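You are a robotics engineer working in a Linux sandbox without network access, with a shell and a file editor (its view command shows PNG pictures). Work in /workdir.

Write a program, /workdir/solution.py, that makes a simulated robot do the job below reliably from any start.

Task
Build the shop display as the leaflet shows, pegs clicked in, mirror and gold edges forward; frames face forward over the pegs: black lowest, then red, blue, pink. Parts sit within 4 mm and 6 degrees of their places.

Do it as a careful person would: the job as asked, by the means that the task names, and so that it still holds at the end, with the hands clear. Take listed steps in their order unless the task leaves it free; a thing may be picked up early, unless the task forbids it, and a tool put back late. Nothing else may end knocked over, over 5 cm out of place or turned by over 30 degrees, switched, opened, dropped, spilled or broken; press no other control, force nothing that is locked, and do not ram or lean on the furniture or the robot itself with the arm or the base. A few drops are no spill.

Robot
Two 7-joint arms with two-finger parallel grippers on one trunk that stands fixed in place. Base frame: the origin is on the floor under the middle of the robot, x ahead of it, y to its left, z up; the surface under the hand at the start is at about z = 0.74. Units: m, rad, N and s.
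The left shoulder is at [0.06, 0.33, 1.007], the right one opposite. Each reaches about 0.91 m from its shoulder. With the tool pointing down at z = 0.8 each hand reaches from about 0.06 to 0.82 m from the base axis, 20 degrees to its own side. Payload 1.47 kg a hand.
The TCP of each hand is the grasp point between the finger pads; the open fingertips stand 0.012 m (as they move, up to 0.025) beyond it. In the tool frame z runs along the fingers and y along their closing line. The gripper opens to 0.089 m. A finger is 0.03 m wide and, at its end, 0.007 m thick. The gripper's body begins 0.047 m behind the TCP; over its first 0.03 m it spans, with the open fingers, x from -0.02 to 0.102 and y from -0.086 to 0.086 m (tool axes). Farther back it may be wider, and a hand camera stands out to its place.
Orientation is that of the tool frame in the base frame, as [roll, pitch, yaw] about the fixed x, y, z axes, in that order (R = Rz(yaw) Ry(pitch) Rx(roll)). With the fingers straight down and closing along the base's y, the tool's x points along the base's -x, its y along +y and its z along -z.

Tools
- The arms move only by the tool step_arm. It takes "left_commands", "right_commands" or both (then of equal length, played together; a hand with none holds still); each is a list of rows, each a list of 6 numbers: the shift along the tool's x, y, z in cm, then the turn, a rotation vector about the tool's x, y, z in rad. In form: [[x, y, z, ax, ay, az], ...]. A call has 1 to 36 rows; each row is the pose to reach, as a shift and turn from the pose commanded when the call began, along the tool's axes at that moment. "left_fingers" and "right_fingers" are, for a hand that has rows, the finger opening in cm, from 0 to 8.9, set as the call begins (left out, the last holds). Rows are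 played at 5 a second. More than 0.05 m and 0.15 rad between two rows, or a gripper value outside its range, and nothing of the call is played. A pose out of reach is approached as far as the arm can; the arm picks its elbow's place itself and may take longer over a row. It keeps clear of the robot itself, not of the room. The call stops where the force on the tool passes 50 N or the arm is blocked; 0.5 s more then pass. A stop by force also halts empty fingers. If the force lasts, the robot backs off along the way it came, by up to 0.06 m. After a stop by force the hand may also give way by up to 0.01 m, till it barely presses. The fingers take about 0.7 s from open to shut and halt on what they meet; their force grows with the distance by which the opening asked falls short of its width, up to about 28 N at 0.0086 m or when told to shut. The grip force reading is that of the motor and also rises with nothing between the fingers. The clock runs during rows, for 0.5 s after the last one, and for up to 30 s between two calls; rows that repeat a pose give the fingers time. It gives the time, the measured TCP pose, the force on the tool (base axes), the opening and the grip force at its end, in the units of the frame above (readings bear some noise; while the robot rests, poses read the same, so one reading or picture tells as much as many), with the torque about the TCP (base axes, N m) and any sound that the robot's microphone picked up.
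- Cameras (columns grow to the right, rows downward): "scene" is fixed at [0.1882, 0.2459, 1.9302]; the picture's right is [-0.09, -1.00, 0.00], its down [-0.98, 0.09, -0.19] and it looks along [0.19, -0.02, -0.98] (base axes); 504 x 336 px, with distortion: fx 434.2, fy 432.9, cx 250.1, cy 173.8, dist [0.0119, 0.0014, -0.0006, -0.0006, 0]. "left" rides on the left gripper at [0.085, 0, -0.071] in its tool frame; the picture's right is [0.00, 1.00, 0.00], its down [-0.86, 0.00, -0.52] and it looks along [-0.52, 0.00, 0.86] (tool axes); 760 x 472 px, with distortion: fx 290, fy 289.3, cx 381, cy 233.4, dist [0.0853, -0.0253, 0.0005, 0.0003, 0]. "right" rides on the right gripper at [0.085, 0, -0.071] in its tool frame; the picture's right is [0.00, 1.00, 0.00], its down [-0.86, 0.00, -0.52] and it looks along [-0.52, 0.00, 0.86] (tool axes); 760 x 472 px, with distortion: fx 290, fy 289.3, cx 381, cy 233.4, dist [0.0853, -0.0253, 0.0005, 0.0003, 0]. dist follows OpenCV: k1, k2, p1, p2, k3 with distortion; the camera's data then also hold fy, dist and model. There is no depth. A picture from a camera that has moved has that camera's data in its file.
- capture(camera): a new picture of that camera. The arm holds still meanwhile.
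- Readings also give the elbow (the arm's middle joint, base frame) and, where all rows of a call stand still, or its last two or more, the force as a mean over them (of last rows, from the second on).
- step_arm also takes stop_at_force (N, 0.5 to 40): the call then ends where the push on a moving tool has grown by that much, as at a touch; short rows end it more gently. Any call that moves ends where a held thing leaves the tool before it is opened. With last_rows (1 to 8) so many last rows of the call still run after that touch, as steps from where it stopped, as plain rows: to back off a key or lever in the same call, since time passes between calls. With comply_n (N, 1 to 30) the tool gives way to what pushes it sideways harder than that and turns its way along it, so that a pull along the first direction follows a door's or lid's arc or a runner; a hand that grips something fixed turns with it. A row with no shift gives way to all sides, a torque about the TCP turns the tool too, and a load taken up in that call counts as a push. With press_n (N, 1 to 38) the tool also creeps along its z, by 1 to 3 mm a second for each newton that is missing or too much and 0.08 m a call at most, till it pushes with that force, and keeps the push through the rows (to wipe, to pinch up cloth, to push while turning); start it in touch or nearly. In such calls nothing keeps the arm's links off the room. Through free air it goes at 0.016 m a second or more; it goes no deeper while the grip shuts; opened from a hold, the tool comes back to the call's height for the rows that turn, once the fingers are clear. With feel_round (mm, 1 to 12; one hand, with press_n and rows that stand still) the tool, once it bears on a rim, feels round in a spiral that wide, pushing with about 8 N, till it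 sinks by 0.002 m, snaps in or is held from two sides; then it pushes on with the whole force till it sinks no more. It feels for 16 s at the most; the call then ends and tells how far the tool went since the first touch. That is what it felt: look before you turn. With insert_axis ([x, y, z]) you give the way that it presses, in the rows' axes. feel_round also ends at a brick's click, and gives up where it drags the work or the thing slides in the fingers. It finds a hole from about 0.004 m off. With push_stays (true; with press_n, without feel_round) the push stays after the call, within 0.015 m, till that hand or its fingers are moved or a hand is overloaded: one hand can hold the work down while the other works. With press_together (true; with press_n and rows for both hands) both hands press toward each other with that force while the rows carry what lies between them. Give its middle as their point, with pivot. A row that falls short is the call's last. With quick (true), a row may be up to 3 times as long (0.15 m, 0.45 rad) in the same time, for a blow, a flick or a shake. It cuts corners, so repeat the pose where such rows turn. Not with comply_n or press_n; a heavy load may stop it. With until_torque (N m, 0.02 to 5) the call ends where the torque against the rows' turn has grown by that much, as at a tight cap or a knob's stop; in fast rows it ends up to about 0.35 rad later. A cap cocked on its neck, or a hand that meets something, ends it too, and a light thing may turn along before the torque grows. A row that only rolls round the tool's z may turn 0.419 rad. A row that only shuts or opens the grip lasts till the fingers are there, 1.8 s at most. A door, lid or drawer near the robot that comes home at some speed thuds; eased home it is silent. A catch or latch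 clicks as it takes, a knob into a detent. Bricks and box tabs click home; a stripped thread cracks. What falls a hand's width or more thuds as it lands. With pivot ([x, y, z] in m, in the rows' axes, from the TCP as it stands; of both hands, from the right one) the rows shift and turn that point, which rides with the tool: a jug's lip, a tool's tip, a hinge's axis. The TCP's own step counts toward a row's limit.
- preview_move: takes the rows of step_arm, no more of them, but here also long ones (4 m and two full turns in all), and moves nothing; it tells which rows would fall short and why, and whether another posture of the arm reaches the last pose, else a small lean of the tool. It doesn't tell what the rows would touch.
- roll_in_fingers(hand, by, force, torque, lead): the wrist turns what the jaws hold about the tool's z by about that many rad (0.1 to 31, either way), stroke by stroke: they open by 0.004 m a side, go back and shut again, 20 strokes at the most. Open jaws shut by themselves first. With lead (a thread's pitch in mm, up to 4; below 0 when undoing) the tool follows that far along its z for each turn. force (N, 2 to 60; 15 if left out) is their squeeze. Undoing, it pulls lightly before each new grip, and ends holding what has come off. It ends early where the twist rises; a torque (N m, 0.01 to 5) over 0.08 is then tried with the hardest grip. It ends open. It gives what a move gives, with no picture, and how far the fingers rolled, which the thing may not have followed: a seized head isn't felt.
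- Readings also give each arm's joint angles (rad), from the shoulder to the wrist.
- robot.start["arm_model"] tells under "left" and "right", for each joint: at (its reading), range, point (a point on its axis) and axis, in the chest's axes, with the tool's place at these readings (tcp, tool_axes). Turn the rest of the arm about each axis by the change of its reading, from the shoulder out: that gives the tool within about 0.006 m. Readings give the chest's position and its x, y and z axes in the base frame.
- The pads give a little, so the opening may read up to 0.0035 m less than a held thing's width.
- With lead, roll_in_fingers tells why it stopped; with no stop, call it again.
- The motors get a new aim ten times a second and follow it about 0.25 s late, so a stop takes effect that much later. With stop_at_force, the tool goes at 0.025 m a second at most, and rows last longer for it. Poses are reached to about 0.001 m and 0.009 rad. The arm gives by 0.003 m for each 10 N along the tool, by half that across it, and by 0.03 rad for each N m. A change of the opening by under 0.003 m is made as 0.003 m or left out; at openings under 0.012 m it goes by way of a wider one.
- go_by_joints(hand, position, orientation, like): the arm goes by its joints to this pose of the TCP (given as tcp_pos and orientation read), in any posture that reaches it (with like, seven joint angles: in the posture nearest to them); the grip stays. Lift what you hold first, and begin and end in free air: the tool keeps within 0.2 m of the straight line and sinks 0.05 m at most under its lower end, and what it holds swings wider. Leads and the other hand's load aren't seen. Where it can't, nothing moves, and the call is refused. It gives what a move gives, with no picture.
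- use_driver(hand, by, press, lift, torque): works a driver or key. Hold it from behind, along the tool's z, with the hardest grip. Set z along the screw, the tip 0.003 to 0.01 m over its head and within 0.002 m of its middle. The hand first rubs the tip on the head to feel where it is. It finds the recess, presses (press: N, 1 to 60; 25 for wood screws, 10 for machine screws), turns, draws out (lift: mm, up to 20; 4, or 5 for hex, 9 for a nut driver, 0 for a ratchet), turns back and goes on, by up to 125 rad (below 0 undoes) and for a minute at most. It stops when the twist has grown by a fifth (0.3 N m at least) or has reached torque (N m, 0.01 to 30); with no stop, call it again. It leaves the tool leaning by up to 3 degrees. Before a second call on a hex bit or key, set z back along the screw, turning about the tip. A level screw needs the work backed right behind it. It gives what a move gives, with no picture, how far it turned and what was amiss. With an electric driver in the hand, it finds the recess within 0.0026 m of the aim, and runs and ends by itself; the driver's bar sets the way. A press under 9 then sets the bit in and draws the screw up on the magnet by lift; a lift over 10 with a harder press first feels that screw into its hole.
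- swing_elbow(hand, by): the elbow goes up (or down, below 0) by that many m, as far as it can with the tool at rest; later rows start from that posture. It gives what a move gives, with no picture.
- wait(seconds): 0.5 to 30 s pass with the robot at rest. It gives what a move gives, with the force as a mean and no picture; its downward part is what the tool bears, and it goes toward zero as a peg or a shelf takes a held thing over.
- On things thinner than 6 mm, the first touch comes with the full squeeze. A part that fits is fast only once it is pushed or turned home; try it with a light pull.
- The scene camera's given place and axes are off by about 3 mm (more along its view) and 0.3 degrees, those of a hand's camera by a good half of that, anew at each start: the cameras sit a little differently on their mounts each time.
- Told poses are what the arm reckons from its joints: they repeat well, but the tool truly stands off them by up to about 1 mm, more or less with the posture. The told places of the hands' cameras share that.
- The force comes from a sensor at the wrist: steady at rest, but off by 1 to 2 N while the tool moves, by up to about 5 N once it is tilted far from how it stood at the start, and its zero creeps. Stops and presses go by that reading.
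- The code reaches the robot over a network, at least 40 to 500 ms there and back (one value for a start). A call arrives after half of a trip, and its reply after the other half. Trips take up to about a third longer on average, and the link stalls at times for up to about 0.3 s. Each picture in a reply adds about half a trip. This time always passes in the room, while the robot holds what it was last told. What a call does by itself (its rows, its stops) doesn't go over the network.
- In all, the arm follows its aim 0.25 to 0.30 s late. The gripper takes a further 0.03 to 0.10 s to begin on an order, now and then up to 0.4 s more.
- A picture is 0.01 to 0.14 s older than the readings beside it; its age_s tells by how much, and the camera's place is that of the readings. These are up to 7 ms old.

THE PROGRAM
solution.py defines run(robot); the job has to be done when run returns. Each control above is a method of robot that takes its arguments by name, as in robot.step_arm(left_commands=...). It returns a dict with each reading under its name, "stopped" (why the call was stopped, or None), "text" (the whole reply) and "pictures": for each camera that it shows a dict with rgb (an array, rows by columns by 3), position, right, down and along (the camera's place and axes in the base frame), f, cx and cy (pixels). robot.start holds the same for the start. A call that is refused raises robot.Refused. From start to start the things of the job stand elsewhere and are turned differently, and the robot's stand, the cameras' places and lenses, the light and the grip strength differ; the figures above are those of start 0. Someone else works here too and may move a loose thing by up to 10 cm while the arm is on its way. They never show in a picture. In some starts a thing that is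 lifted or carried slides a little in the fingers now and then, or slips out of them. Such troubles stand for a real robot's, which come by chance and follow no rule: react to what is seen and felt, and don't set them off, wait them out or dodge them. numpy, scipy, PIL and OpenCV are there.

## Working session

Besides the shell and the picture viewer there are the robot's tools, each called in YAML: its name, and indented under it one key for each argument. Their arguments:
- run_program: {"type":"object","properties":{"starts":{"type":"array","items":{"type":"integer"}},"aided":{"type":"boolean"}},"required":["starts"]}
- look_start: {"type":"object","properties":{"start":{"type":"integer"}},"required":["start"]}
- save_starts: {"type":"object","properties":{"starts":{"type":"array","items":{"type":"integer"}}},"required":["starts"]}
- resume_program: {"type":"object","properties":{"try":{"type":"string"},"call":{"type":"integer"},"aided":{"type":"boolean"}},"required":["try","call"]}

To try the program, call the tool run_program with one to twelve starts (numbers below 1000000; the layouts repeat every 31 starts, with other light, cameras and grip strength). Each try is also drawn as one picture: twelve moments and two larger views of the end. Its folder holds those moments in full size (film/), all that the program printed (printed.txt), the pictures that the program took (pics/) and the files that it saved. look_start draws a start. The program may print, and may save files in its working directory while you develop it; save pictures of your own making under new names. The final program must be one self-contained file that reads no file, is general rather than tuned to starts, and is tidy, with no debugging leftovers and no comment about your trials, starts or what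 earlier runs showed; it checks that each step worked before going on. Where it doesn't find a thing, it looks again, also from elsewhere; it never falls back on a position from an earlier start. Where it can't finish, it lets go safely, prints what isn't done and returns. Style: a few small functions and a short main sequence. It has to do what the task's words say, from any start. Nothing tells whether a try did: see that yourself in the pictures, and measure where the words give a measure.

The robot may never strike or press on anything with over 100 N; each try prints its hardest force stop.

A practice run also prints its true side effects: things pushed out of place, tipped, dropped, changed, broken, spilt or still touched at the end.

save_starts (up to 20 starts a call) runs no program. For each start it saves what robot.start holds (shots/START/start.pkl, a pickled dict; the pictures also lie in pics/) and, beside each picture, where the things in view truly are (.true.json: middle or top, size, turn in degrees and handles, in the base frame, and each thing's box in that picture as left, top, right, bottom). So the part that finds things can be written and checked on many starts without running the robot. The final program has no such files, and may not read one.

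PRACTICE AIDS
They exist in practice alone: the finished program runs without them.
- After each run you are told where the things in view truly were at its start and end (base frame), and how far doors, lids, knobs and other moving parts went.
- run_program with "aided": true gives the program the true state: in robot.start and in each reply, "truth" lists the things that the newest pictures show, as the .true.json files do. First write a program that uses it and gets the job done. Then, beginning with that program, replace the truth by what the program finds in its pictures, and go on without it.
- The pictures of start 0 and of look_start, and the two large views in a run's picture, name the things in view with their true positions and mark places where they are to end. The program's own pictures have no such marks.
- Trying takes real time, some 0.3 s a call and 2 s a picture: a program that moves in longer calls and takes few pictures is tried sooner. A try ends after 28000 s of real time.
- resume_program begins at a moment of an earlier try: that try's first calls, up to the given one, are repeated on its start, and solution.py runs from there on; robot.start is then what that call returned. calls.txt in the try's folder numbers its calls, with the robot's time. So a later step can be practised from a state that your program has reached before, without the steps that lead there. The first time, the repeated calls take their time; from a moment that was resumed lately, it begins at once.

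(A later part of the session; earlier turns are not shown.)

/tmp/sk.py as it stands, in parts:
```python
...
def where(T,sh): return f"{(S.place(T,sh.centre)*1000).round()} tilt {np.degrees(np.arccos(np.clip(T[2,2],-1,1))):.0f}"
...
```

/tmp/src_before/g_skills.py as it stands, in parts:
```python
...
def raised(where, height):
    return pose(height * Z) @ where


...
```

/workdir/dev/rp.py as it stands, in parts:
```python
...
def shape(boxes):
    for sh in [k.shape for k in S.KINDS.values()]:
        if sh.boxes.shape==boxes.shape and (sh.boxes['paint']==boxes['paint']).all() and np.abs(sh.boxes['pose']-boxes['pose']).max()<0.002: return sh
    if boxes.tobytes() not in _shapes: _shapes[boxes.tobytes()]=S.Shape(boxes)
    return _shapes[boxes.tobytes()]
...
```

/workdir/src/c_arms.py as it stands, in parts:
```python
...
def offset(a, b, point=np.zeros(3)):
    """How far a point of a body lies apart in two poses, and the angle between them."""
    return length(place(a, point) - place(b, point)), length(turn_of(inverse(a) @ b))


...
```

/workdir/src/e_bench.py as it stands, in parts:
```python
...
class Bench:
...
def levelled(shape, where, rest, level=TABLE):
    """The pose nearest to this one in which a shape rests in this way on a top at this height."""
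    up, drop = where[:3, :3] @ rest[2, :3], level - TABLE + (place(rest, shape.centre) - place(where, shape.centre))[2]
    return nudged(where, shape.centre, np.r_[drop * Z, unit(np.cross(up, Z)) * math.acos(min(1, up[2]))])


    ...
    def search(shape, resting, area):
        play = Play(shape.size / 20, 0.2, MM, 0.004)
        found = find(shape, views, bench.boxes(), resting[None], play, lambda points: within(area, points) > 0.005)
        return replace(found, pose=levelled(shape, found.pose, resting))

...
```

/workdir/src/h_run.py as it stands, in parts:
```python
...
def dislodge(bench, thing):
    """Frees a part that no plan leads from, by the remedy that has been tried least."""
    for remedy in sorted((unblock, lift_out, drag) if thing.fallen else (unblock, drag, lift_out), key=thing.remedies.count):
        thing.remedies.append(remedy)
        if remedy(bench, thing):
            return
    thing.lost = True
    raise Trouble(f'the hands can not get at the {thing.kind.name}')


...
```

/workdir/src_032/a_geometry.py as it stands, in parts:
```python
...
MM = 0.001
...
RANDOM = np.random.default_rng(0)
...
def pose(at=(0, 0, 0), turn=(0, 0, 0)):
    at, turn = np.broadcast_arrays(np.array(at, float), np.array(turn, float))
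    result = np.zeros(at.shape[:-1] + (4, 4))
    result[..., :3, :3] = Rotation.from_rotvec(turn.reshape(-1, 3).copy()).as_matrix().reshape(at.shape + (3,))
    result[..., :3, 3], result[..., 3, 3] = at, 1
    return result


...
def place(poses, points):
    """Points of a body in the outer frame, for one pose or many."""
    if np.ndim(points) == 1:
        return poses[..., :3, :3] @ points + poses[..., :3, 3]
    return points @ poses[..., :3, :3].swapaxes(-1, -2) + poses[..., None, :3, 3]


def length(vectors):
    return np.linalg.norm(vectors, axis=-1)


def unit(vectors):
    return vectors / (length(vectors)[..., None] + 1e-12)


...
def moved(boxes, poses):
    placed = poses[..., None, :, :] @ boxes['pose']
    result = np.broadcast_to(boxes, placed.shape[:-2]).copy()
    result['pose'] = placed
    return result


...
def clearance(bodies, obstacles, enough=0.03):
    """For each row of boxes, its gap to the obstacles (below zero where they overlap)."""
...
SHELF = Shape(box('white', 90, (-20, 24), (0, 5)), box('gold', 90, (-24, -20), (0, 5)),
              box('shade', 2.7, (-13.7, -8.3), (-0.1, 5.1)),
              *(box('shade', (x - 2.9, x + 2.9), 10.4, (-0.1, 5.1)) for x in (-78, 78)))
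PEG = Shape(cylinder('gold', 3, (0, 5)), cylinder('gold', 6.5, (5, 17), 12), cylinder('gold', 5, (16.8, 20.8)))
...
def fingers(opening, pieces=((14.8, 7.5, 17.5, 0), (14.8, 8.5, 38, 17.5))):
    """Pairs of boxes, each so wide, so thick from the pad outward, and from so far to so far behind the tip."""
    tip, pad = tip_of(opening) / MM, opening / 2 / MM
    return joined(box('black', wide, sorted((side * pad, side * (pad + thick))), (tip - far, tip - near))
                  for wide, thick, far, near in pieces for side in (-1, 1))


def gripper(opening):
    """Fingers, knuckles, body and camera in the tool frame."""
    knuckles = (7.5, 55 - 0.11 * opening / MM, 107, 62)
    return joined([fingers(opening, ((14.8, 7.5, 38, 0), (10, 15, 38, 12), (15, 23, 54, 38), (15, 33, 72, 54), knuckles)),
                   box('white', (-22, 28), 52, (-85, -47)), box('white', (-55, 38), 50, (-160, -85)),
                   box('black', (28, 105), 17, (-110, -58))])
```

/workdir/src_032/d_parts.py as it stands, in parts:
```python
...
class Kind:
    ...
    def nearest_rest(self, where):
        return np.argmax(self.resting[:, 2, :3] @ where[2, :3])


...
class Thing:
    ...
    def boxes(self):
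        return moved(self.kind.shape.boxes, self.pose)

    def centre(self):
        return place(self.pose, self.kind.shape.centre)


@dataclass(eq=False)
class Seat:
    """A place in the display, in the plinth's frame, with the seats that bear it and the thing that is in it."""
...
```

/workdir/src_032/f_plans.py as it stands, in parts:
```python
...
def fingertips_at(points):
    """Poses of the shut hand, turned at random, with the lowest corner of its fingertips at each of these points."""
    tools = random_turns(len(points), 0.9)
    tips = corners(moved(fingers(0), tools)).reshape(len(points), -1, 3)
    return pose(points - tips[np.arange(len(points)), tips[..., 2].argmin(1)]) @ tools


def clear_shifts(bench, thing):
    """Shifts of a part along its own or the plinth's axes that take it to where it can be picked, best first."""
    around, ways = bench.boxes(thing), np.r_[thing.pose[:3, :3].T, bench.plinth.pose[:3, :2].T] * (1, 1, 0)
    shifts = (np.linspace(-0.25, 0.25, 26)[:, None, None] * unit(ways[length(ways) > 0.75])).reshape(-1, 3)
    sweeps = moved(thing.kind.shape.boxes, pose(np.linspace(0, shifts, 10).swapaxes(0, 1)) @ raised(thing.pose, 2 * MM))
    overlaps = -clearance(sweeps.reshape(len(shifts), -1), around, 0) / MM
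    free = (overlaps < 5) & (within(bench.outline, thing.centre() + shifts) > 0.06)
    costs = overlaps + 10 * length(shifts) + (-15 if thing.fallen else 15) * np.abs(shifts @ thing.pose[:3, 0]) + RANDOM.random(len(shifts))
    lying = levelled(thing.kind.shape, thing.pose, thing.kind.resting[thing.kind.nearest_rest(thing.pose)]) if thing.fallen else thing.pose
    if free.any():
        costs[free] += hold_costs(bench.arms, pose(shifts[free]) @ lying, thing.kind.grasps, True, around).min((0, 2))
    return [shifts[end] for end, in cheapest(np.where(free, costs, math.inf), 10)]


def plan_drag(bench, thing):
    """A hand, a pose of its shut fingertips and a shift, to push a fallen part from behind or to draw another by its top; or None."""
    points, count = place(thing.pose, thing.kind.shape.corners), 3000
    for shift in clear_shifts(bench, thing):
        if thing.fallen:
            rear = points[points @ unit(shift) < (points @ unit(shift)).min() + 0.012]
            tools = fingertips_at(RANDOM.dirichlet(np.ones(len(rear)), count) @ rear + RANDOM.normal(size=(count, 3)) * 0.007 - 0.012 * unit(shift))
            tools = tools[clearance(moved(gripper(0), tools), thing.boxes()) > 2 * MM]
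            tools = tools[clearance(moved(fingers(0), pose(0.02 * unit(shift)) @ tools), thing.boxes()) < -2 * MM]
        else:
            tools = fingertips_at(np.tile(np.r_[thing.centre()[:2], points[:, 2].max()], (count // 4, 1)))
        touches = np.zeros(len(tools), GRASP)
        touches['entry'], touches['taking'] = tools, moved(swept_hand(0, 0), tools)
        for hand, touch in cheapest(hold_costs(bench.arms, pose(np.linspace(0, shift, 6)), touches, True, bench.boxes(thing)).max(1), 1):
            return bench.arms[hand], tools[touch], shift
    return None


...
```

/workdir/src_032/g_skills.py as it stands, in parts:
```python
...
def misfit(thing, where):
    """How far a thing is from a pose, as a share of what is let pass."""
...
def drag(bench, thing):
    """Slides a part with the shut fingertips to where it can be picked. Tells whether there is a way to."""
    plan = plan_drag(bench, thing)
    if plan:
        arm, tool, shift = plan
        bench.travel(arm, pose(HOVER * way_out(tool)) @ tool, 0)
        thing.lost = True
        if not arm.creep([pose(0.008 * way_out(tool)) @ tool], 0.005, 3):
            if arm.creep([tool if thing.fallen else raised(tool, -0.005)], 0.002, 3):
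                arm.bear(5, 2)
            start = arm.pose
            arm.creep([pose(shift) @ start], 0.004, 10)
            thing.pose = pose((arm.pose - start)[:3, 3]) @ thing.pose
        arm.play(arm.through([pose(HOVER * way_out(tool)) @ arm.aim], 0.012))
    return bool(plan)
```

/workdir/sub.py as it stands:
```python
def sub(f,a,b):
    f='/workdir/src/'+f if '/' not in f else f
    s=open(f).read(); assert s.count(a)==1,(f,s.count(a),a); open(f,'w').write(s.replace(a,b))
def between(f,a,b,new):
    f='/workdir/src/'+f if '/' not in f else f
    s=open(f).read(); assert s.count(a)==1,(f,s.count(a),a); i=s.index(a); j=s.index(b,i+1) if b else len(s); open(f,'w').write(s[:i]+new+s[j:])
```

View /workdir/view/a.png

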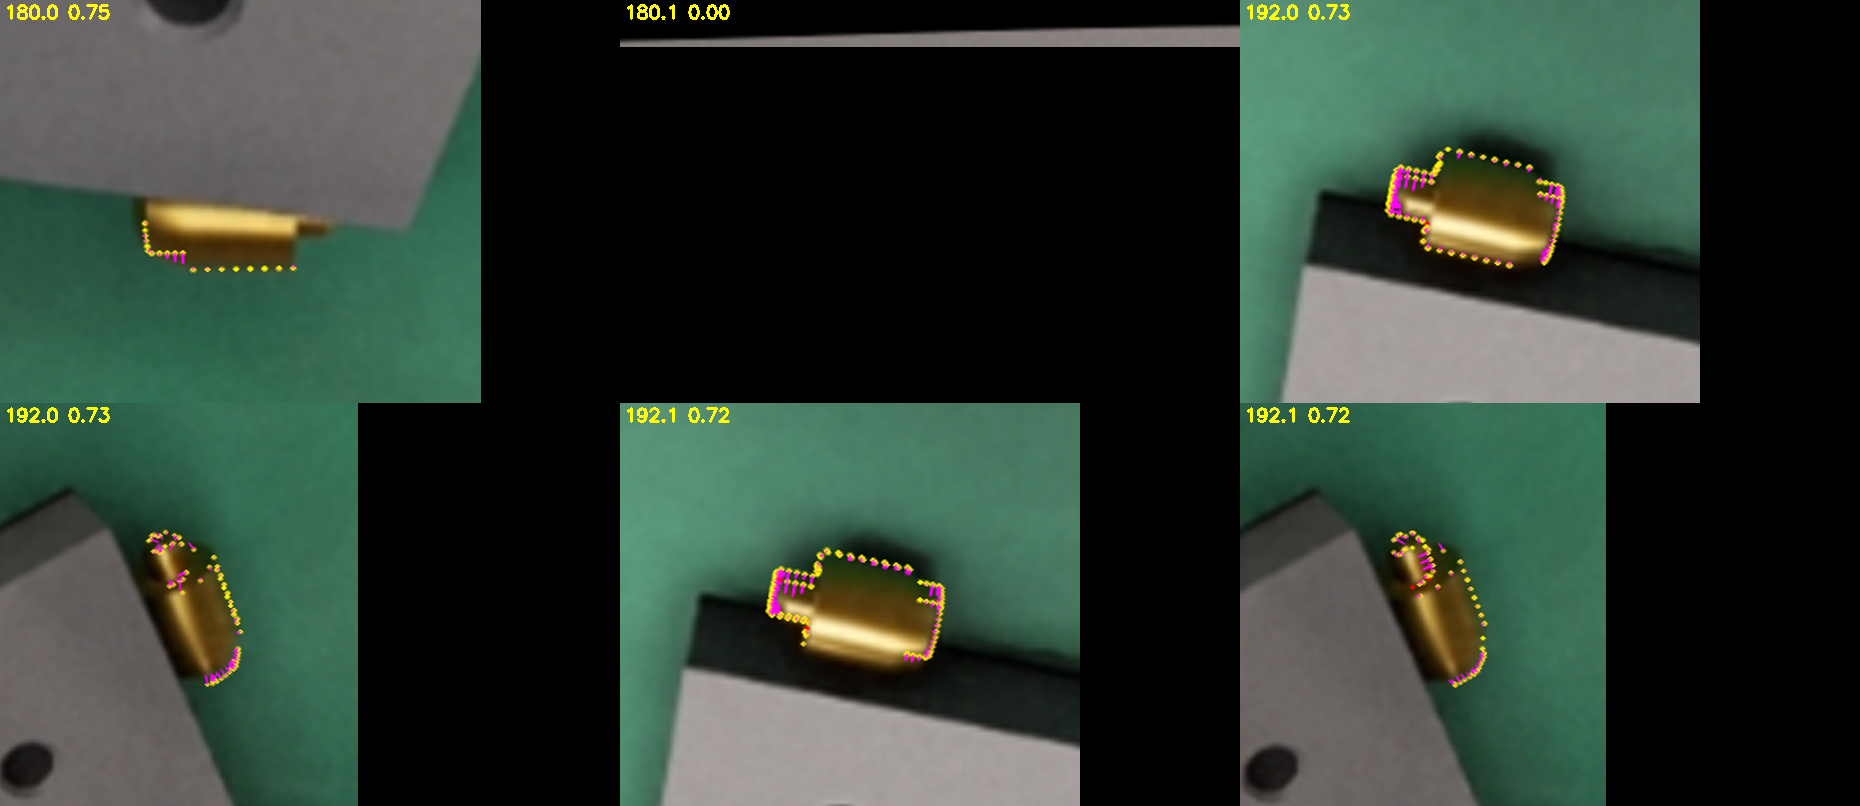

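```bash
cd /workdir; python - <<'E'
from sub import *
sub('d_parts.py','''    def centre(self):
        return place(self.pose, self.kind.shape.centre)
''','''    def centre(self):
        return place(self.pose, self.kind.shape.centre)

    def on_rails(self):
        return self.kind.shape is SHELF and not self.fallen
''')
sub('f_plans.py',"(-15 if thing.fallen else 15)","(15 if thing.on_rails() else -15)")
sub('f_plans.py',"lying = levelled(thing.kind.shape, thing.pose, thing.kind.resting[thing.kind.nearest_rest(thing.pose)]) if thing.fallen else thing.pose","lying = thing.pose if thing.on_rails() else levelled(thing.kind.shape, thing.pose, thing.kind.resting[thing.kind.nearest_rest(thing.pose)])")
sub('f_plans.py',"to push a fallen part from behind or to draw another by its top; or None.","to draw a shelf along its rails or to push a part from behind; or None.")
between('f_plans.py',"        if thing.fallen:\n            rear","        touches = np.zeros","""        if thing.on_rails():
            tools = fingertips_at(np.tile(np.r_[thing.centre()[:2], points[:, 2].max()], (count // 4, 1)))
        else:
            rear = points[points @ unit(shift) < (points @ unit(shift)).min() + 0.012]
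            tools = fingertips_at(RANDOM.dirichlet(np.ones(len(rear)), count) @ rear + RANDOM.normal(size=(count, 3)) * 0.007 - 0.012 * unit(shift))
            tools = tools[clearance(moved(gripper(0), tools), thing.boxes()) > 2 * MM]
            tools = tools[clearance(moved(fingers(0), pose(0.02 * unit(shift)) @ tools), thing.boxes()) < -2 * MM]
""")
sub('g_skills.py',"[tool if thing.fallen else raised(tool, -0.005)]","[raised(tool, -0.005) if thing.on_rails() else tool]")
sub('h_run.py',"(unblock, lift_out, drag) if thing.fallen else (unblock, drag, lift_out)","(unblock, drag, lift_out) if thing.on_rails() else (unblock, lift_out, drag)")
E
python dev/lg.py 032_95 395 480 3 | grep -v -E "park|look_at|move (left|right) \(300" | cut -c1-200 | head -90
```

```text
395   track black frame@(484 -210 763) 0.76 of 288 moved (2.0 -1.0 0.0) (0 0 -0.1) =  (477 -208 740) yaw -108.3 tilt 0.0
396   step r n=11 saf=6 -> (462.5 -265.7 782.3) F(0.5 0.3 0.0) w26.9
397   track black frame@(486 -211 763) 0.69 of 279 moved (-0.1 0.4 0.0) (0 0 -0.1) =  (477 -208 740) yaw -108.4 tilt 0.0
397   close_on right black frame@(486 -211 763) step r n=2 fingers=0 -> (462.4 -265.6 782.5) F(0.5 0.3 0.0) w16.3 step r n=6  -> (462.8 -266.3 821.9) F(0.4 0.3 -0.4) w16.3
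399  insert right seat black frame (0 -86 47) 
399   straighten right
399   move right (381 190 872) yaw 89.8 tilt 145.0 step r n=18  -> (380.3 190 870.3) F(0.4 0.2 -0.4) w16.3 
400   track_held right
401    fit share 0.68 of 263 moved (-0.4 0 0.1) (0 -0.2 -0.2)
401    fit share 0.68 of 271 moved (-0.4 -0.3 1.3) (0 0 -0.2) =  (376 249 827) yaw -90.4 tilt 0.5
401    track plinth@(463 249 750) 0.004
401    fit share 0.81 of 35 moved (0.2 0 0.0) (0 0 0.0) = (378 250 787) yaw -90.2 tilt 0.0
401   misfit 12.75 (0.4 -1.3 40.8) (0.5 -0.2 -0.3)
402   step r n=6 saf=5 -> (382.3 190 851.1) F(0.4 0.2 -0.3) w16.3
402   track_held right 0
403    fit share 0.68 of 263 moved (0 0 0.1) (0 0 0.1)
403    fit share 0.70 of 275 moved (0 -0.5 1.3) (0.2 0.2 0.1) =  (378 249 808) yaw -90 tilt 0.2
403    track plinth@(464 250 750) 0.004
403    fit share 0.84 of 43 moved (0.1 -0.1 0) (0 0 0.0) = (378 250 787) yaw -90.2 tilt 0.0
403   misfit 6.74 (0.2 -0.2 21.6) (-0.1 -0.2 0.2)
403   work_in right black frame (382 190 829) yaw 89.9 tilt 145.0 0.0018
404    step r n=21 saf=3.5 -> (382.2 190.5 829.9) F(0 -0.5 3.1) w16.3 = 1
404   track_held right 1
405    fit share 0.67 of 259 moved (-0.1 -0.1 0.0) (0 -0.4 -0.2)
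405    fit share 0.67 of 264 moved (0 -0.7 0.6) (0.3 -0.7 -0.2)
407    0.60 of 568 moved (0.1 1.0 2.6) (0.7 -0.3 -0.4)
408    track plinth@(464 249 750) 0.004
408    fit share 0.53 of 138 moved (0.8 0.1 0.1) (0 0 0.0) = (377 249 787) yaw -90.1 tilt 0.0
408   misfit 1.11 (-1.9 0.8 2.9) (0.5 0.9 -0.7)
409   step r n=8  -> (381.6 189.9 870.6) F(0.3 0 -0.3) w16.3 
409   move right (382 189 870) yaw 90.2 tilt 145.8 step r n=5  -> (381.8 189.2 868.2) F(0.5 0.3 -0.3) w16.3
410   track_held right
411    fit share 0.65 of 278 moved (-0.2 -0.1 -0.1) (0 0.7 0.5)
411    fit share 0.69 of 273 moved (-0.2 -1.8 -1.9) (-0.2 0.4 0.6) =  (377 247 825) yaw -89.5 tilt 0.4
411    track plinth@(463 249 750) 0.004
411    fit share 0.73 of 39 moved (0.2 0.1 0.0) (0 0 0.0) = (378 250 787) yaw -90.1 tilt 0.0
411   misfit 12.14 (2.2 -0.9 38.8) (0 -0.4 0.7)
412   step r n=5 saf=5 -> (382.2 191.0 850.2) F(0.5 0.3 -0.3) w16.3
412   track_held right 0
413    fit share 0.68 of 273 moved (0 0 0.0) (0 0 0)
413    fit share 0.70 of 272 moved (0 0.1 0.4) (0.1 0.1 0) =  (377 250 808) yaw -89.9 tilt 0.3
413    track plinth@(464 250 749) 0.004
413    fit share 0.81 of 43 moved (0.1 0 0.0) (0 0 0.0) = (378 250 787) yaw -90.2 tilt 0.0
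413   misfit 6.61 (0.2 -0.1 21.1) (-0.3 0 0.2)
413   work_in right black frame (382 191 829) yaw 89.7 tilt 145.5 0.003
414    step r n=21 saf=3.5 -> (382.1 191.4 830.0) F(0.6 0.2 0.3) M(06 0.06 0.02) w16.3 STOP21 touch = 1
414   track_held right 1
415    fit share 0.66 of 264 moved (-0.1 0 0.0) (0 -0.3 0)
415    fit share 0.66 of 264 moved (0 0 0.4) (0.2 -0.3 -0.1)
417    0.64 of 570 moved (0.1 1.7 2.8) (0.8 -0.2 -0.3)
418    track plinth@(464 250 750) 0.004
418    fit share 0.62 of 130 moved (0.7 0.1 0.4) (0 0 0.1) = (377 249 787) yaw -90 tilt 0.0
418   misfit 1.39 (-2.9 1.0 3.2) (0.5 1.0 -0.6)
419   step r n=7  -> (382.1 191.0 870.4) F(0.6 0.5 -0.2) w16.3 
419   move right (382 189 870) yaw 90 tilt 146.3 step r n=5  -> (381.5 188.7 870.2) F(0.2 0.1 0.2) w16.3
420   track_held right
421    fit share 0.65 of 280 moved (-0.1 -0.1 -0.1) (0 0.5 0.4)
421    fit share 0.69 of 276 moved (-0.2 -1.7 -2.6) (-0.2 0.2 0.5) =  (376 249 830) yaw -89.4 tilt 0.3
421    track plinth@(463 249 750) 0.004
421    fit share 0.75 of 38 moved (0.2 0.1 0.1) (0 0 0.0) = (377 250 787) yaw -90.1 tilt 0.0
421   misfit 13.36 (1.3 -1.0 42.7) (-0.3 0 0.8)
422   step r n=6 saf=5 -> (381.7 189.7 848.3) F(0.6 0.2 -0.2) w16.3
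422   track_held right 0
423    fit share 0.66 of 273 moved (0 -0.1 0) (0 -0.3 -0.2)
423    fit share 0.69 of 272 moved (0 -1.0 -1.1) (-0.1 -0.2 0) =  (378 249 807) yaw -90.3 tilt 0.6
423    track plinth@(464 250 750) 0.004
423    fit share 0.83 of 49 moved (0.1 0.1 0.1) (0 0 0.0) = (378 250 787) yaw -90.3 tilt 0.0
423   misfit 6.44 (0.4 -0.1 20.6) (0.4 -0.4 -0.1)
423   work_in right black frame (382 190 827) yaw 89.7 tilt 146.3 0.0013
424    step r n=20 saf=3.5 -> (383.2 190.6 830.6) F(0.5 0.3 0.7) M(03 0.08 0.03) w16.3 STOP20 touch = 0
424   track_held right 1
425    fit share 0.64 of 274 moved (-0.1 -0.1 0) (0 -0.1 0.0)
425    fit share 0.66 of 263 moved (-0.2 -1.3 -1.7) (0.2 -0.8 0.2)
427    0.58 of 561 moved (0 -0.2 0.8) (0.7 -0.1 -0.1)
428    track plinth@(464 249 750) 0.004
428    fit share 0.57 of 134 moved (0.9 0 0.2) (0 0 0) = (378 249 788) yaw -90 tilt 0.0
428   misfit 1.20 (-1.1 1.6 3.3) (0.1 1.0 -0.6)
429   step r n=7  -> (381.8 190 869.5) F(0.4 0.2 -0.6) w16.3 
429   move right (382 190 870) yaw 89.9 tilt 147.0 step r n=5  -> (381.0 189.2 870.0) F(0.6 0.2 -0.1) w16.3
430   track_held right
431    fit share 0.67 of 279 moved (-0.1 0 -0.1) (0 0.5 0.5)
431    fit share 0.69 of 270 moved (-0.2 -1.1 -2.8) (-0.2 0.1 0.6) =  (376 248 829) yaw -89.6 tilt 0.3
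431    track plinth@(463 249 750) 0.004
431    fit share 0.76 of 37 moved (0.2 0.1 0.1) (0 0 0.0) = (378 250 787) yaw -90.2 tilt 0.0
431   misfit 13.26 (1.3 -1.2 42.4) (-0.1 -0.3 0.6)
432   step r n=6 saf=5 -> (382.3 189.9 848.1) F(0.3 0.1 0.0) w16.3
432   track_held right 0
433    fit share 0.66 of 271 moved (0 -0.1 -0.1) (0 -0.4 -0.1)
433    fit share 0.68 of 271 moved (0 -0.5 -1.5) (0 -0.4 -0.1) =  (378 249 808) yaw -90.2 tilt 0.5
433    track plinth@(464 249 750) 0.004
```

```bash
cd /workdir; python dev/lg.py 032_95 434 500 3 | grep -E "misfit|work_in|step.*saf=3.5|TROUBLE|bring|best_plan|insert|put_down" | cut -c1-200 | head -40; python dev/rp.py 032_95 405.0 405.1 407 417 427; ls runs/032_start95/pics | tail -0
```

```text
434    step r n=20 saf=3.5 -> (382.1 191.1 830.8) F(0.6 0.1 0.7) M(06 0.06 0.02) w16.3 STOP20 touch = 0
438   misfit 1.65 (-3.8 0.3 3.6) (0.8 -0.3 -0.1)
444   misfit 12.59 (1.8 0.1 40.2) (-0.2 0.7 0.3)
446   misfit 6.68 (1.6 -0.9 21.3) (-0.6 0 0.5)
446   work_in right black frame (381 191 829) yaw 89.2 tilt 147.6 0.0038
447    step r n=21 saf=3.5 -> (381.7 191.3 831.3) F(0.4 0.4 0.5) M(04 0.03 0.00) w16.3 STOP21 touch = 1
451   misfit 1.92 (-3.4 1.3 4.9) (0.7 1.4 -1.0)
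452   TROUBLE the black frame does not go into its place
452  put_down right (477 -208 740) yaw -108.4 tilt 0.0
462 bring seat black frame (0 -86 47)
462  best_plan black frame@(485 -212 763) = plan -0.8 right grasp at(54 4 24) z(-0.57 0.00 -0.82) x(0.82 0.00 -0.57) w16
470  insert right seat black frame (0 -86 47) 
472   misfit 13.13 (0.5 -2.5 41.9) (0.8 0.2 0.9)
474   misfit 6.42 (-0.4 -0.5 20.5) (-1.4 0.3 0.5)
474   work_in right black frame (381 190 830) yaw -90.5 tilt 145.2 0.0018
475    step r n=24 saf=3.5 -> (381.7 190.2 829.8) F(0.1 0.1 2.1) w16.8 = 1
479   misfit 0.88 (0.9 1.2 2.4) (0.4 -1.0 -0.2)
485   misfit 12.85 (-0.4 -0.7 41.1) (-0.1 0.3 0.5)
487   misfit 6.65 (1.0 -0.3 21.3) (1.4 0.3 -0.4)
487   work_in right black frame (381 191 827) yaw -91.5 tilt 144.4 0.003
488    step r n=23 saf=3.5 -> (382.3 192.2 829.3) F(0.3 0.3 0.6) M(-0.10 0.03 0.02) w16.8 STOP23 touch = 1
492   misfit 1.04 (-0.3 0.9 3.2) (-0.6 -1.4 0.0)
495   misfit 13.07 (1.2 -0.8 41.8) (1.3 -0.1 0.5)
497   misfit 6.58 (-0.3 -0.6 21.0) (0.4 -0.1 0.5)
497   work_in right black frame (382 192 825) yaw -93.4 tilt 143.2 0.0013
498    step r n=21 saf=3.5 -> (381.7 192.2 828.7) F(0.1 0.3 0.3) M(-0.11 0.00 0.00) w16.8 STOP21 touch = 0
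```

View /workdir/view/a.png

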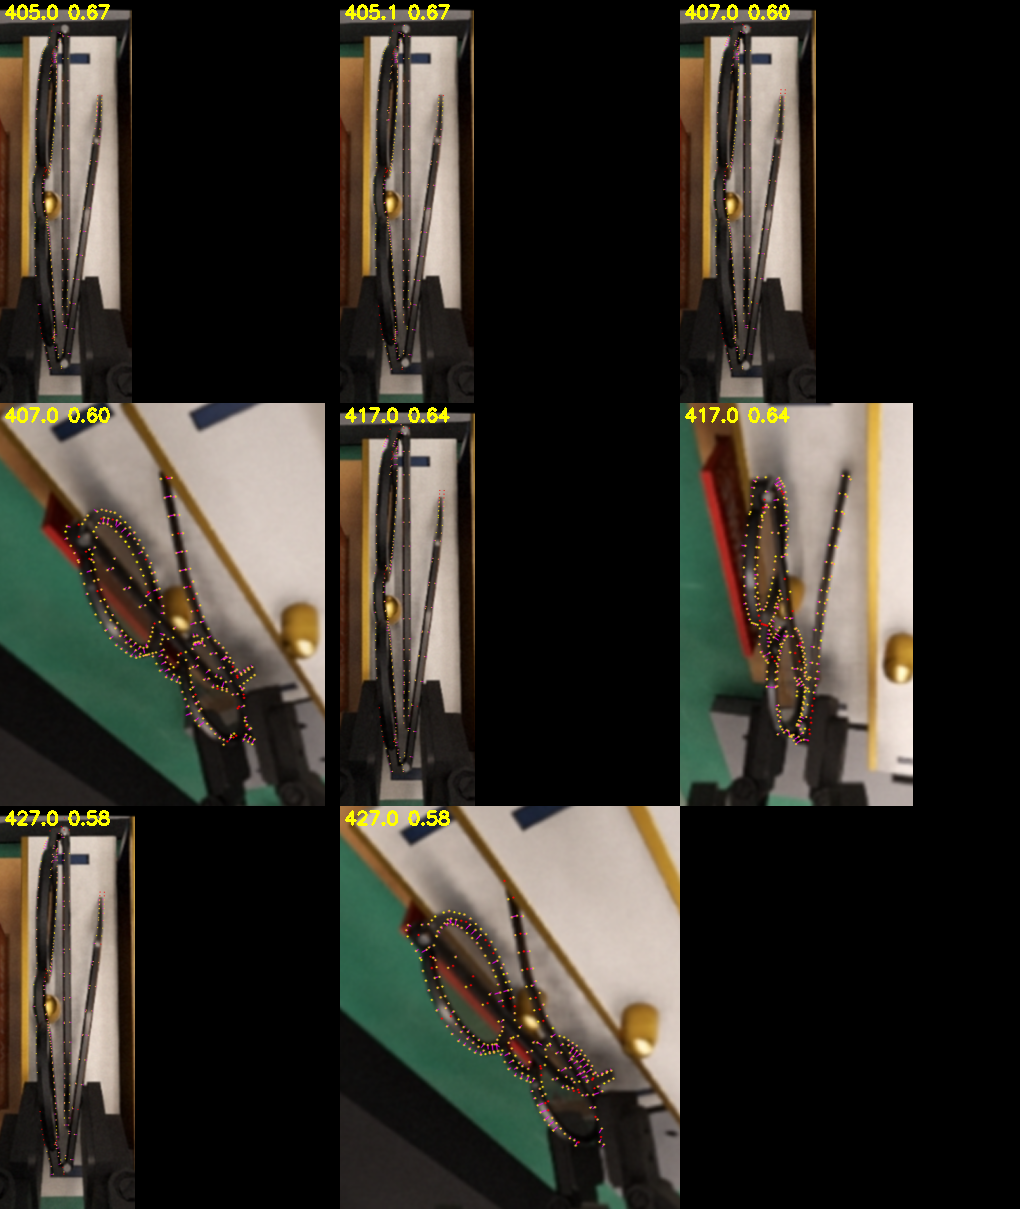

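```bash
cd /workdir; cat > dev/fr.py <<'E'
import re,glob,sys
for d in sorted(glob.glob(f'/workdir/runs/{sys.argv[1]}_*')):
    out='';state=None
    for l in open(d+'/log.txt'):
        m=re.search(r'work_in \w+ (\w+) frame',l)
        if m: state='w'; out+=f'\n   {m[1]:5s}' if state and not out.rstrip().split('\n')[-1].strip().startswith(m[1]) else ''; continue
        if re.search(r'sits_right seat \w+ frame',l): state='c'
        if 'inspect' in l: out+='\n   insp '
        m=re.search(r'misfit (\S+) \((.*?)\) \((.*?)\)',l)
        if m and state: out+=f' {state}{m[1]}'+(f'({m[2]})' if float(m[1])>0.6 else ''); state=None
    print(d.split('/')[-1],out)
E
python dev/fr.py 032 | cut -c1-260
```

```text
032_start100 
   black w0.22 c0.33
   red   w0.25 c0.21
   blue  w0.25 c0.65(-1.9 -0.8 0.5)
   pink  w0.22 c0.25
   insp  c0.21 c0.09 c0.56 c0.18
032_start104 
   black w0.50 c0.56
   red   w0.71(2.2 0.4 0.5) w0.62(-0.8 -0.0 1.8) c0.36
   blue  w0.57 c0.47
   pink  w0.38 c0.60
   insp  c0.72(-0.3 0.7 -2.2) c0.20 c0.34 c0.23
032_start107 
   black w0.74(2.0 -0.1 1.2) w0.59 c0.23
   red   w0.59 c0.45
   blue  w0.68(1.8 -0.2 1.2) w0.28 c0.39
   pink  w0.24 c0.22
   insp  c0.33 c0.37 c0.43 c0.41
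032_start108 
   black w0.29 c0.22
   red   w0.93(-1.6 -0.3 2.5) w0.23 c0.38
   blue  w0.28 c0.17
   pink  w0.46 c0.28
   insp  c0.18 c0.36 c0.37 c0.60
032_start109 
032_start112 
   black w0.26 c0.74(1.2 -0.1 2.0)
   red   w0.32 c0.49
   blue  w0.62(-1.8 0.1 0.8) c0.62(-2.0 0.0 0.4)
   pink  w0.66(-1.8 -0.5 0.9) w0.71(-0.3 0.8 2.1) c0.45
   insp  c0.19 c0.47 c0.43 c0.31
032_start115 
   black w0.77(-2.4 -0.4 0.5) w0.41 c0.21
   red   w0.39 c0.31
   blue  w0.44 c0.56
   pink  w0.13 c0.12
   insp  c0.38 c0.30 c0.44 c0.12
032_start121 
   black w1.09(-2.0 1.9 2.2) w0.74(-1.5 0.6 1.7) c0.72(-1.5 0.9 1.5)
   red   w0.43 c0.30
   blue  w0.51 c0.43
   pink  w1.13(-3.5 0.5 0.8) w0.56 c0.37
   insp  c0.59 c0.29 c0.52 c0.30
032_start93 
   black w0.32 c0.33
   red   w0.23 c0.19
   blue  w0.70(2.2 0.4 -0.2) w0.36 c0.40
   pink  w0.19 c0.19
   insp  c0.21 c0.37 c0.42 c0.33
032_start95 
   black w1.11(-1.9 0.8 2.9) w1.39(-2.9 1.0 3.2) w1.20(-1.1 1.6 3.3) w1.65(-3.8 0.3 3.6) w1.92(-3.4 1.3 4.9) w0.88(0.9 1.2 2.4) w1.04(-0.3 0.9 3.2) w0.80(-1.1 0.9 2.1) c0.93(-0.3 1.6 2.5) c0.58
   red   w0.28 c0.43
   blue  w1.15(-1.7 0.9 3.1) w0.35 c0.36
   pink  w0.38 c0.31
   insp  c0.54 c0.15 c0.44 c0.24
032_start96 
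032_start97 
   black w0.27 c0.43
   red   w0.27 c0.21
   blue  w0.46 c0.47
   pink  w0.82(-2.4 -0.2 1.0) w0.75(-1.9 -0.6 1.3) c0.79(-2.0 -0.9 1.2)
   insp  c0.30 c0.14 c0.38 c0.82(-2.5 -0.4 0.6)
```

```bash
cd /workdir; python - <<'E'
from sub import *
between('g_skills.py',"def misfit(thing, where):","def touch_down",'''def misfit(thing, where):
    """How far a thing is from a pose, as a share of what is let pass. Height counts less for what only stands on a shelf."""
    shape, poses, pushed = thing.kind.shape, where @ thing.kind.twins, bool(thing.kind.push)
    apart = length(place(thing.pose - poses, shape.centre) * (1, 1, 1 if pushed else 0.5))
    angles = math.acos(min(1, thing.pose[:3, 2] @ where[:3, 2])) / 3 if shape is PEG else offset(thing.pose, poses)[1]
    proud = place(thing.pose - poses, shape.corners)[..., 2].max(1) * pushed
    return np.maximum(np.maximum(apart, 0.85 * proud) / (3.2 * MM), angles / 0.08).min()


''')
E
python dev/lg.py 032_107 440 480 5 | cut -c1-220 | grep -v "fit share" | head -60; echo; python dev/lg.py 032_95 172 198 5 | cut -c1-200 | grep -v "fit share" | head -50
```

```text
440   step r n=11 saf=6 -> (732.1 -191.9 783.2) F(0.3 1.0 -0.2) w26.0
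441   track blue frame@(721 -133 763) 0.72 of 287 moved (-0.4 1.9 0.1) (0 0 -0.3) =  (711 -134 740) yaw -74.3 tilt 0.1
442   step r n=1 saf=6 -> (730.8 -190.2 781.4) F(0.4 0.5 -0.4) w26.0
442   close_on right blue frame@(720 -131 763) step r n=2 fingers=0 -> (730.7 -189.8 781.9) F(0.5 0.9 0.1) w16.8 step r n=6  -> (731.5 -189.8 821.8) F(0.4 0.7 -0.4) w16.8
444  insert right seat blue frame (0 14 103) 
444   park left
444   move right (652 189 927) yaw 91.8 tilt 145.0 step r n=14  -> (653.3 190.2 925.0) F(0.5 0.9 -0.5) w16.8 
445   track_held right
446    track plinth@(632 247 750) 0.004 0.67 of 154 moved (-0.4 0.7 -0.2) (0 0 -0.1) =  (632 248 740) yaw -88.3 tilt 0.0
446   misfit 12.52 (-0.3 1.5 40.0) (0.7 -0.2 0.1)
447   step r n=5 saf=5 -> (652.0 189.5 905.5) F(0.4 0.9 -0.3) w16.8
447   track_held right 0
448    track plinth@(632 248 750) 0.004 0.64 of 147 moved (0.1 -0.6 -0.4) (0 0 0.0) =  (632 247 740) yaw -88.3 tilt 0.0
448   misfit 6.50 (-0.2 -0.2 20.8) (0.2 -0.1 0.1)
448   work_in right blue frame (652 189 885) yaw 91.0 tilt 145.0 0.0018
449    step r n=20 saf=3.5 -> (652.2 188.8 884.7) F(0.4 0.6 1.4) w16.8 = 1
449   track_held right 1
450    look_at 0.224
450     move left (607 319 979) yaw 17.0 tilt 144.0 step l n=15  -> (607.3 318.9 979.0) F(0.1 -0.2 -0.4) w26.3 
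452    0.57 of 573 moved (0.2 -1.3 1.0) (0.8 -0.3 -0.1)
452    park left
452     move left (300 620 1120) yaw 25.0 tilt 180.0 step l n=15  -> (300.1 620.3 1120.1) F(0.7 -0.2 -0.4) w26.3  =  (646 247 844) yaw -88.3 tilt 0.9
453    track plinth@(632 247 750) 0.004 0.60 of 358 moved (0.4 0.2 -0.2) (0 0 -0.1) =  (632 248 740) yaw -88.4 tilt 0.0
453   misfit 0.68 (1.8 -0.2 1.2) (0 0.9 0.0)
454   step r n=7  -> (651.9 188.7 924.9) F(0.6 0.4 -0.4) w16.8 
454   park left
454   move right (652 191 926) yaw 90.8 tilt 145.7
454    TROUBLE the right hand found no way
454   move right (652 191 1080) yaw 90.8 tilt 145.7
454    TROUBLE the right hand found no way
454   park right
454    move right (450 -360 1200) yaw 74.8 tilt 180.0 step r n=20  -> (449.4 -359.4 1203.0) F(0.2 0.6 -0.4) w16.8 
455   move right (652 191 926) yaw 90.8 tilt 145.7
455    TROUBLE the right hand found no way
455 empty_hands
455  put_down right (711 -134 740) yaw -74.3 tilt 0.1
455   park left
455   move right (731 -188 817) yaw 104.8 tilt 145.7 step r n=17  -> (730.6 -189.2 814.6) F(0.3 0.7 -0.5) w16.8 
456   track_held right
458   step r n=6 saf=3 -> (731.6 -187.5 790.6) F(0.3 0.9 0.1) w16.8
459   step r n=5 saf=3 -> (730.1 -188.5 781.9) F(0.9 1.2 0.9) M(09 0.03 0.05) w16.8 STOP5 touch
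459   let_go right step r n=2 fingers=2.4 -> (730.1 -188.5 781.8) F(0.6 0.8 -0.1) w23.2 step r n=5  -> (732.0 -187.8 832.1) F(0.2 1.0 -0.3) w23.5
462   track blue frame@(719 -132 763) 0.81 of 277 moved (-0.1 0.3 0.1) (0 0 0) =  (710 -134 740) yaw -74.2 tilt 0.0
462 bring seat blue frame (0 14 103)
462  best_plan blue frame@(719 -132 763) = plan 1.1 right grasp at(54 4 24) z(-0.57 0.00 -0.82) x(0.82 0.00 -0.57) w16
462  take_hold blue frame@(719 -132 763) right grasp at(54 4 24) z(-0.57 0.00 -0.82) x(0.82 0.00 -0.57) w16
462   park left
462   move right (730 -191 832) yaw -74.2 tilt 145.0 0.0265 step r n=33  -> (730.8 -190.6 831.8) F(0.5 0.8 0.0) w23.2  step r n=2 fingers=2.6 -> (730.7 -190.5 831.8) F(0.3 0.8 -0.2) w26.3
465   track blue frame@(719 -132 763) 0.62 of 224 moved (0.4 -0.6 0.0) (0 0 0.1) =  (711 -135 740) yaw -74.1 tilt 0.1
466   step r n=11 saf=6 -> (730.9 -191.5 782.8) F(0.6 0.7 0.1) w26.3
467   track blue frame@(719 -133 763) 0.39 of 172 moved (-0.3 2.6 0.3) (0 0 0.0) =  (710 -132 740) yaw -74.1 tilt 0.1
468   step r n=2 saf=6 -> (731.0 -188.4 782.6) F(0.3 0.9 0.1) w26.3
468   close_on right blue frame@(719 -130 763) step r n=2 fingers=0 -> (730.9 -188.5 782.4) F(0.6 0.8 -0.2) w16.8 step r n=6  -> (730.8 -188.5 822.9) F(0.5 0.9 -0.4) w16.8
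470  insert right seat blue frame (0 14 103) 
470   park left
470   move right (652 189 927) yaw -88.4 tilt 145.0 step r n=16  -> (653.1 189.5 925.6) F(0.3 0.9 -0.4) w16.8 
471   track_held right
472    look_at 0.224
472     move left (574 268 1020) yaw -132.9 tilt 145.1 step l n=27  -> (575.1 268.7 1019.4) F(0.1 -0.9 0.0) w26.3 
474    0.53 of 450 moved (0.2 -2.8 0.3) (0.1 0.7 -1.1)

172     step r n=1 saf=8 -> (428.2 -231.8 897.4) F(0.4 0.2 -0.4) w25.6 = 1
172    close_on right peg@(424 -214 882) step r n=2 fingers=0 -> (428.7 -231.6 897.5) F(2.8 1.4 -0.3) w12.8
173   let_go left step l n=2 fingers=2.0 -> (429.0 -188.6 882.2) F(-0.3 0.6 0.5) w19.2 step l n=5  -> (450 -154.3 911.6) F(-0.3 0 0.2) w19.2 step r n=2 fingers=0 -> (428.1 -231.7 897.4) F(0.4 0.2 -0.2
176  insert right seat peg (0 -88 42) (0 0 0) yaw 90 tilt 0.0
176   park left
176    move left (300 620 1120) yaw -61.3 tilt 180.0 step l n=24  -> (299.6 620.9 1120.6) F(0.2 0.5 -0.1) w19.2 
177   straighten right
177   move right (375 250 847) yaw 134.9 tilt 180.0
177    TROUBLE the right hand found no way
177   move right (375 250 1080) yaw 134.9 tilt 180.0
177    TROUBLE the right hand found no way
177   park right
177    move right (450 -360 1200) yaw 82.8 tilt 180.0 step r n=14  -> (450.1 -359.9 1200.3) F(-0.1 0.1 0.2) w12.8 
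178    straighten right
179     go_b r n=0  -> (450.2 -360.3 1200.2) F(0.2 0.2 0.4) w12.8
179   move right (375 250 847) yaw 134.9 tilt 180.0 step r n=22  -> (374.5 249.9 846.9) F(-0.1 0.2 0.0) w12.8 
180   track_held right
181    track plinth@(463 250 750) 0.004 0.62 of 185 moved (0.9 -0.1 -0.3) (0 0 -0.1) =  (463 250 740) yaw -90.2 tilt 0.0
181   misfit 9.65 (0.2 -0.8 30.9) (0.2 0.1 0.1)
182   step r n=6 saf=5 -> (375.3 249.7 825.7) F(0.1 0.1 0.0) w12.8
182   track_held right 0
183    track plinth@(463 250 750) 0.004 0.55 of 144 moved (0.4 0 -0.7) (0 0 0.1) =  (464 250 739) yaw -90.1 tilt 0.0
183   misfit 3.08 (0.2 -0.3 9.9) (-0.1 -0.1 0)
183   find_hole right peg (375 250 816) yaw 134.9 tilt 179.8 0.0012
184    step r n=22 saf=3.5 -> (375.5 241.2 821.1) F(0.1 0.1 0.3) M(06 0.01 01) w12.8 STOP17 touch
185    step r n=18 saf=3.5 -> (375.2 251.1 820.1) F(0 -0.2 0.1) M(07 01 0.00) w12.8 STOP17 touch
185    feel_round right 5
186     step r n=5 press_n=5 feel_round=3 -> (374.6 247.6 817.9) F(0.6 0.7 0.5) M(04 0.00 01) w12.8 STOP5 it sank and bears again, or is held from two sides = 1
186   let_go right step r n=2 fingers=2.0 -> (374.6 247.7 817.9) F(0.1 0.1 0.0) w19.5 step r n=5  -> (374.7 247.1 868.3) F(0.1 0.1 -0.4) w19.5 = (375 250 781) yaw -90.1 tilt 0.0
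188  click_in right
189   step r n=6 fingers=0 -> (376.2 250.2 835.9) F(0.3 0.4 0.2) w0.0
190   step r n=9 saf=4 -> (374.9 251.1 830.2) F(0.4 0.2 0.5) M(05 0.05 01) w0 STOP8 touch
190   bear right 17 2
191    step r n=3  -> (375.0 251.6 829.8) F(-1.0 -1.3 8.9) w0.0
192    step r n=2  -> (375.1 252.0 829.6) F(-2.0 -2.8 13.9) w0.0
192   bear right 27 3
193    step r n=3  -> (375.4 252.5 829.1) F(-1.8 -2.8 19.3) w0.0
194    step r n=2  -> (375.8 252.6 829.1) F(-3.1 -5.8 25.1) w0.0
195    step r n=1  -> (374.9 252.0 828.5) F(-2.3 -5.2 25.3) SNAP w0.0
196   step r n=5 fingers=3.0 -> (374.0 249.4 866.0) F(0.2 0.2 -0.2) w30.1 = 1
196 bring seat peg (0 -38 70)
196  best_plan peg@(269 289 747) = plan 10.2 right grasp at(0 0 -6) z(0.00 -1.00 0.00) x(0.00 0.00 1.00) w13 > left grasp at(0 0 15) z(0.00 0.00 -1.00) x(1.00 0.00 0.00) w13 cpu 1.7
196  take_hold peg@(269 289 747) right grasp at(0 0 -6) z(0.00 -1.00 0.00) x(0.00 0.00 1.00) w13
196   park left
196   move right (264 305 816) yaw -73.0 tilt 180 0.025
196    TROUBLE the right hand found no way
196   move right (264 305 1080) yaw -73.0 tilt 180 0.025
196    TROUBLE the right hand found no way
196   park right
196    move right (300 -620 1120) yaw 49.5 tilt 180.0 step r n=29  -> (297.5 -620.4 1119.5) F(0.2 0.2 0.0) w30.1 
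```

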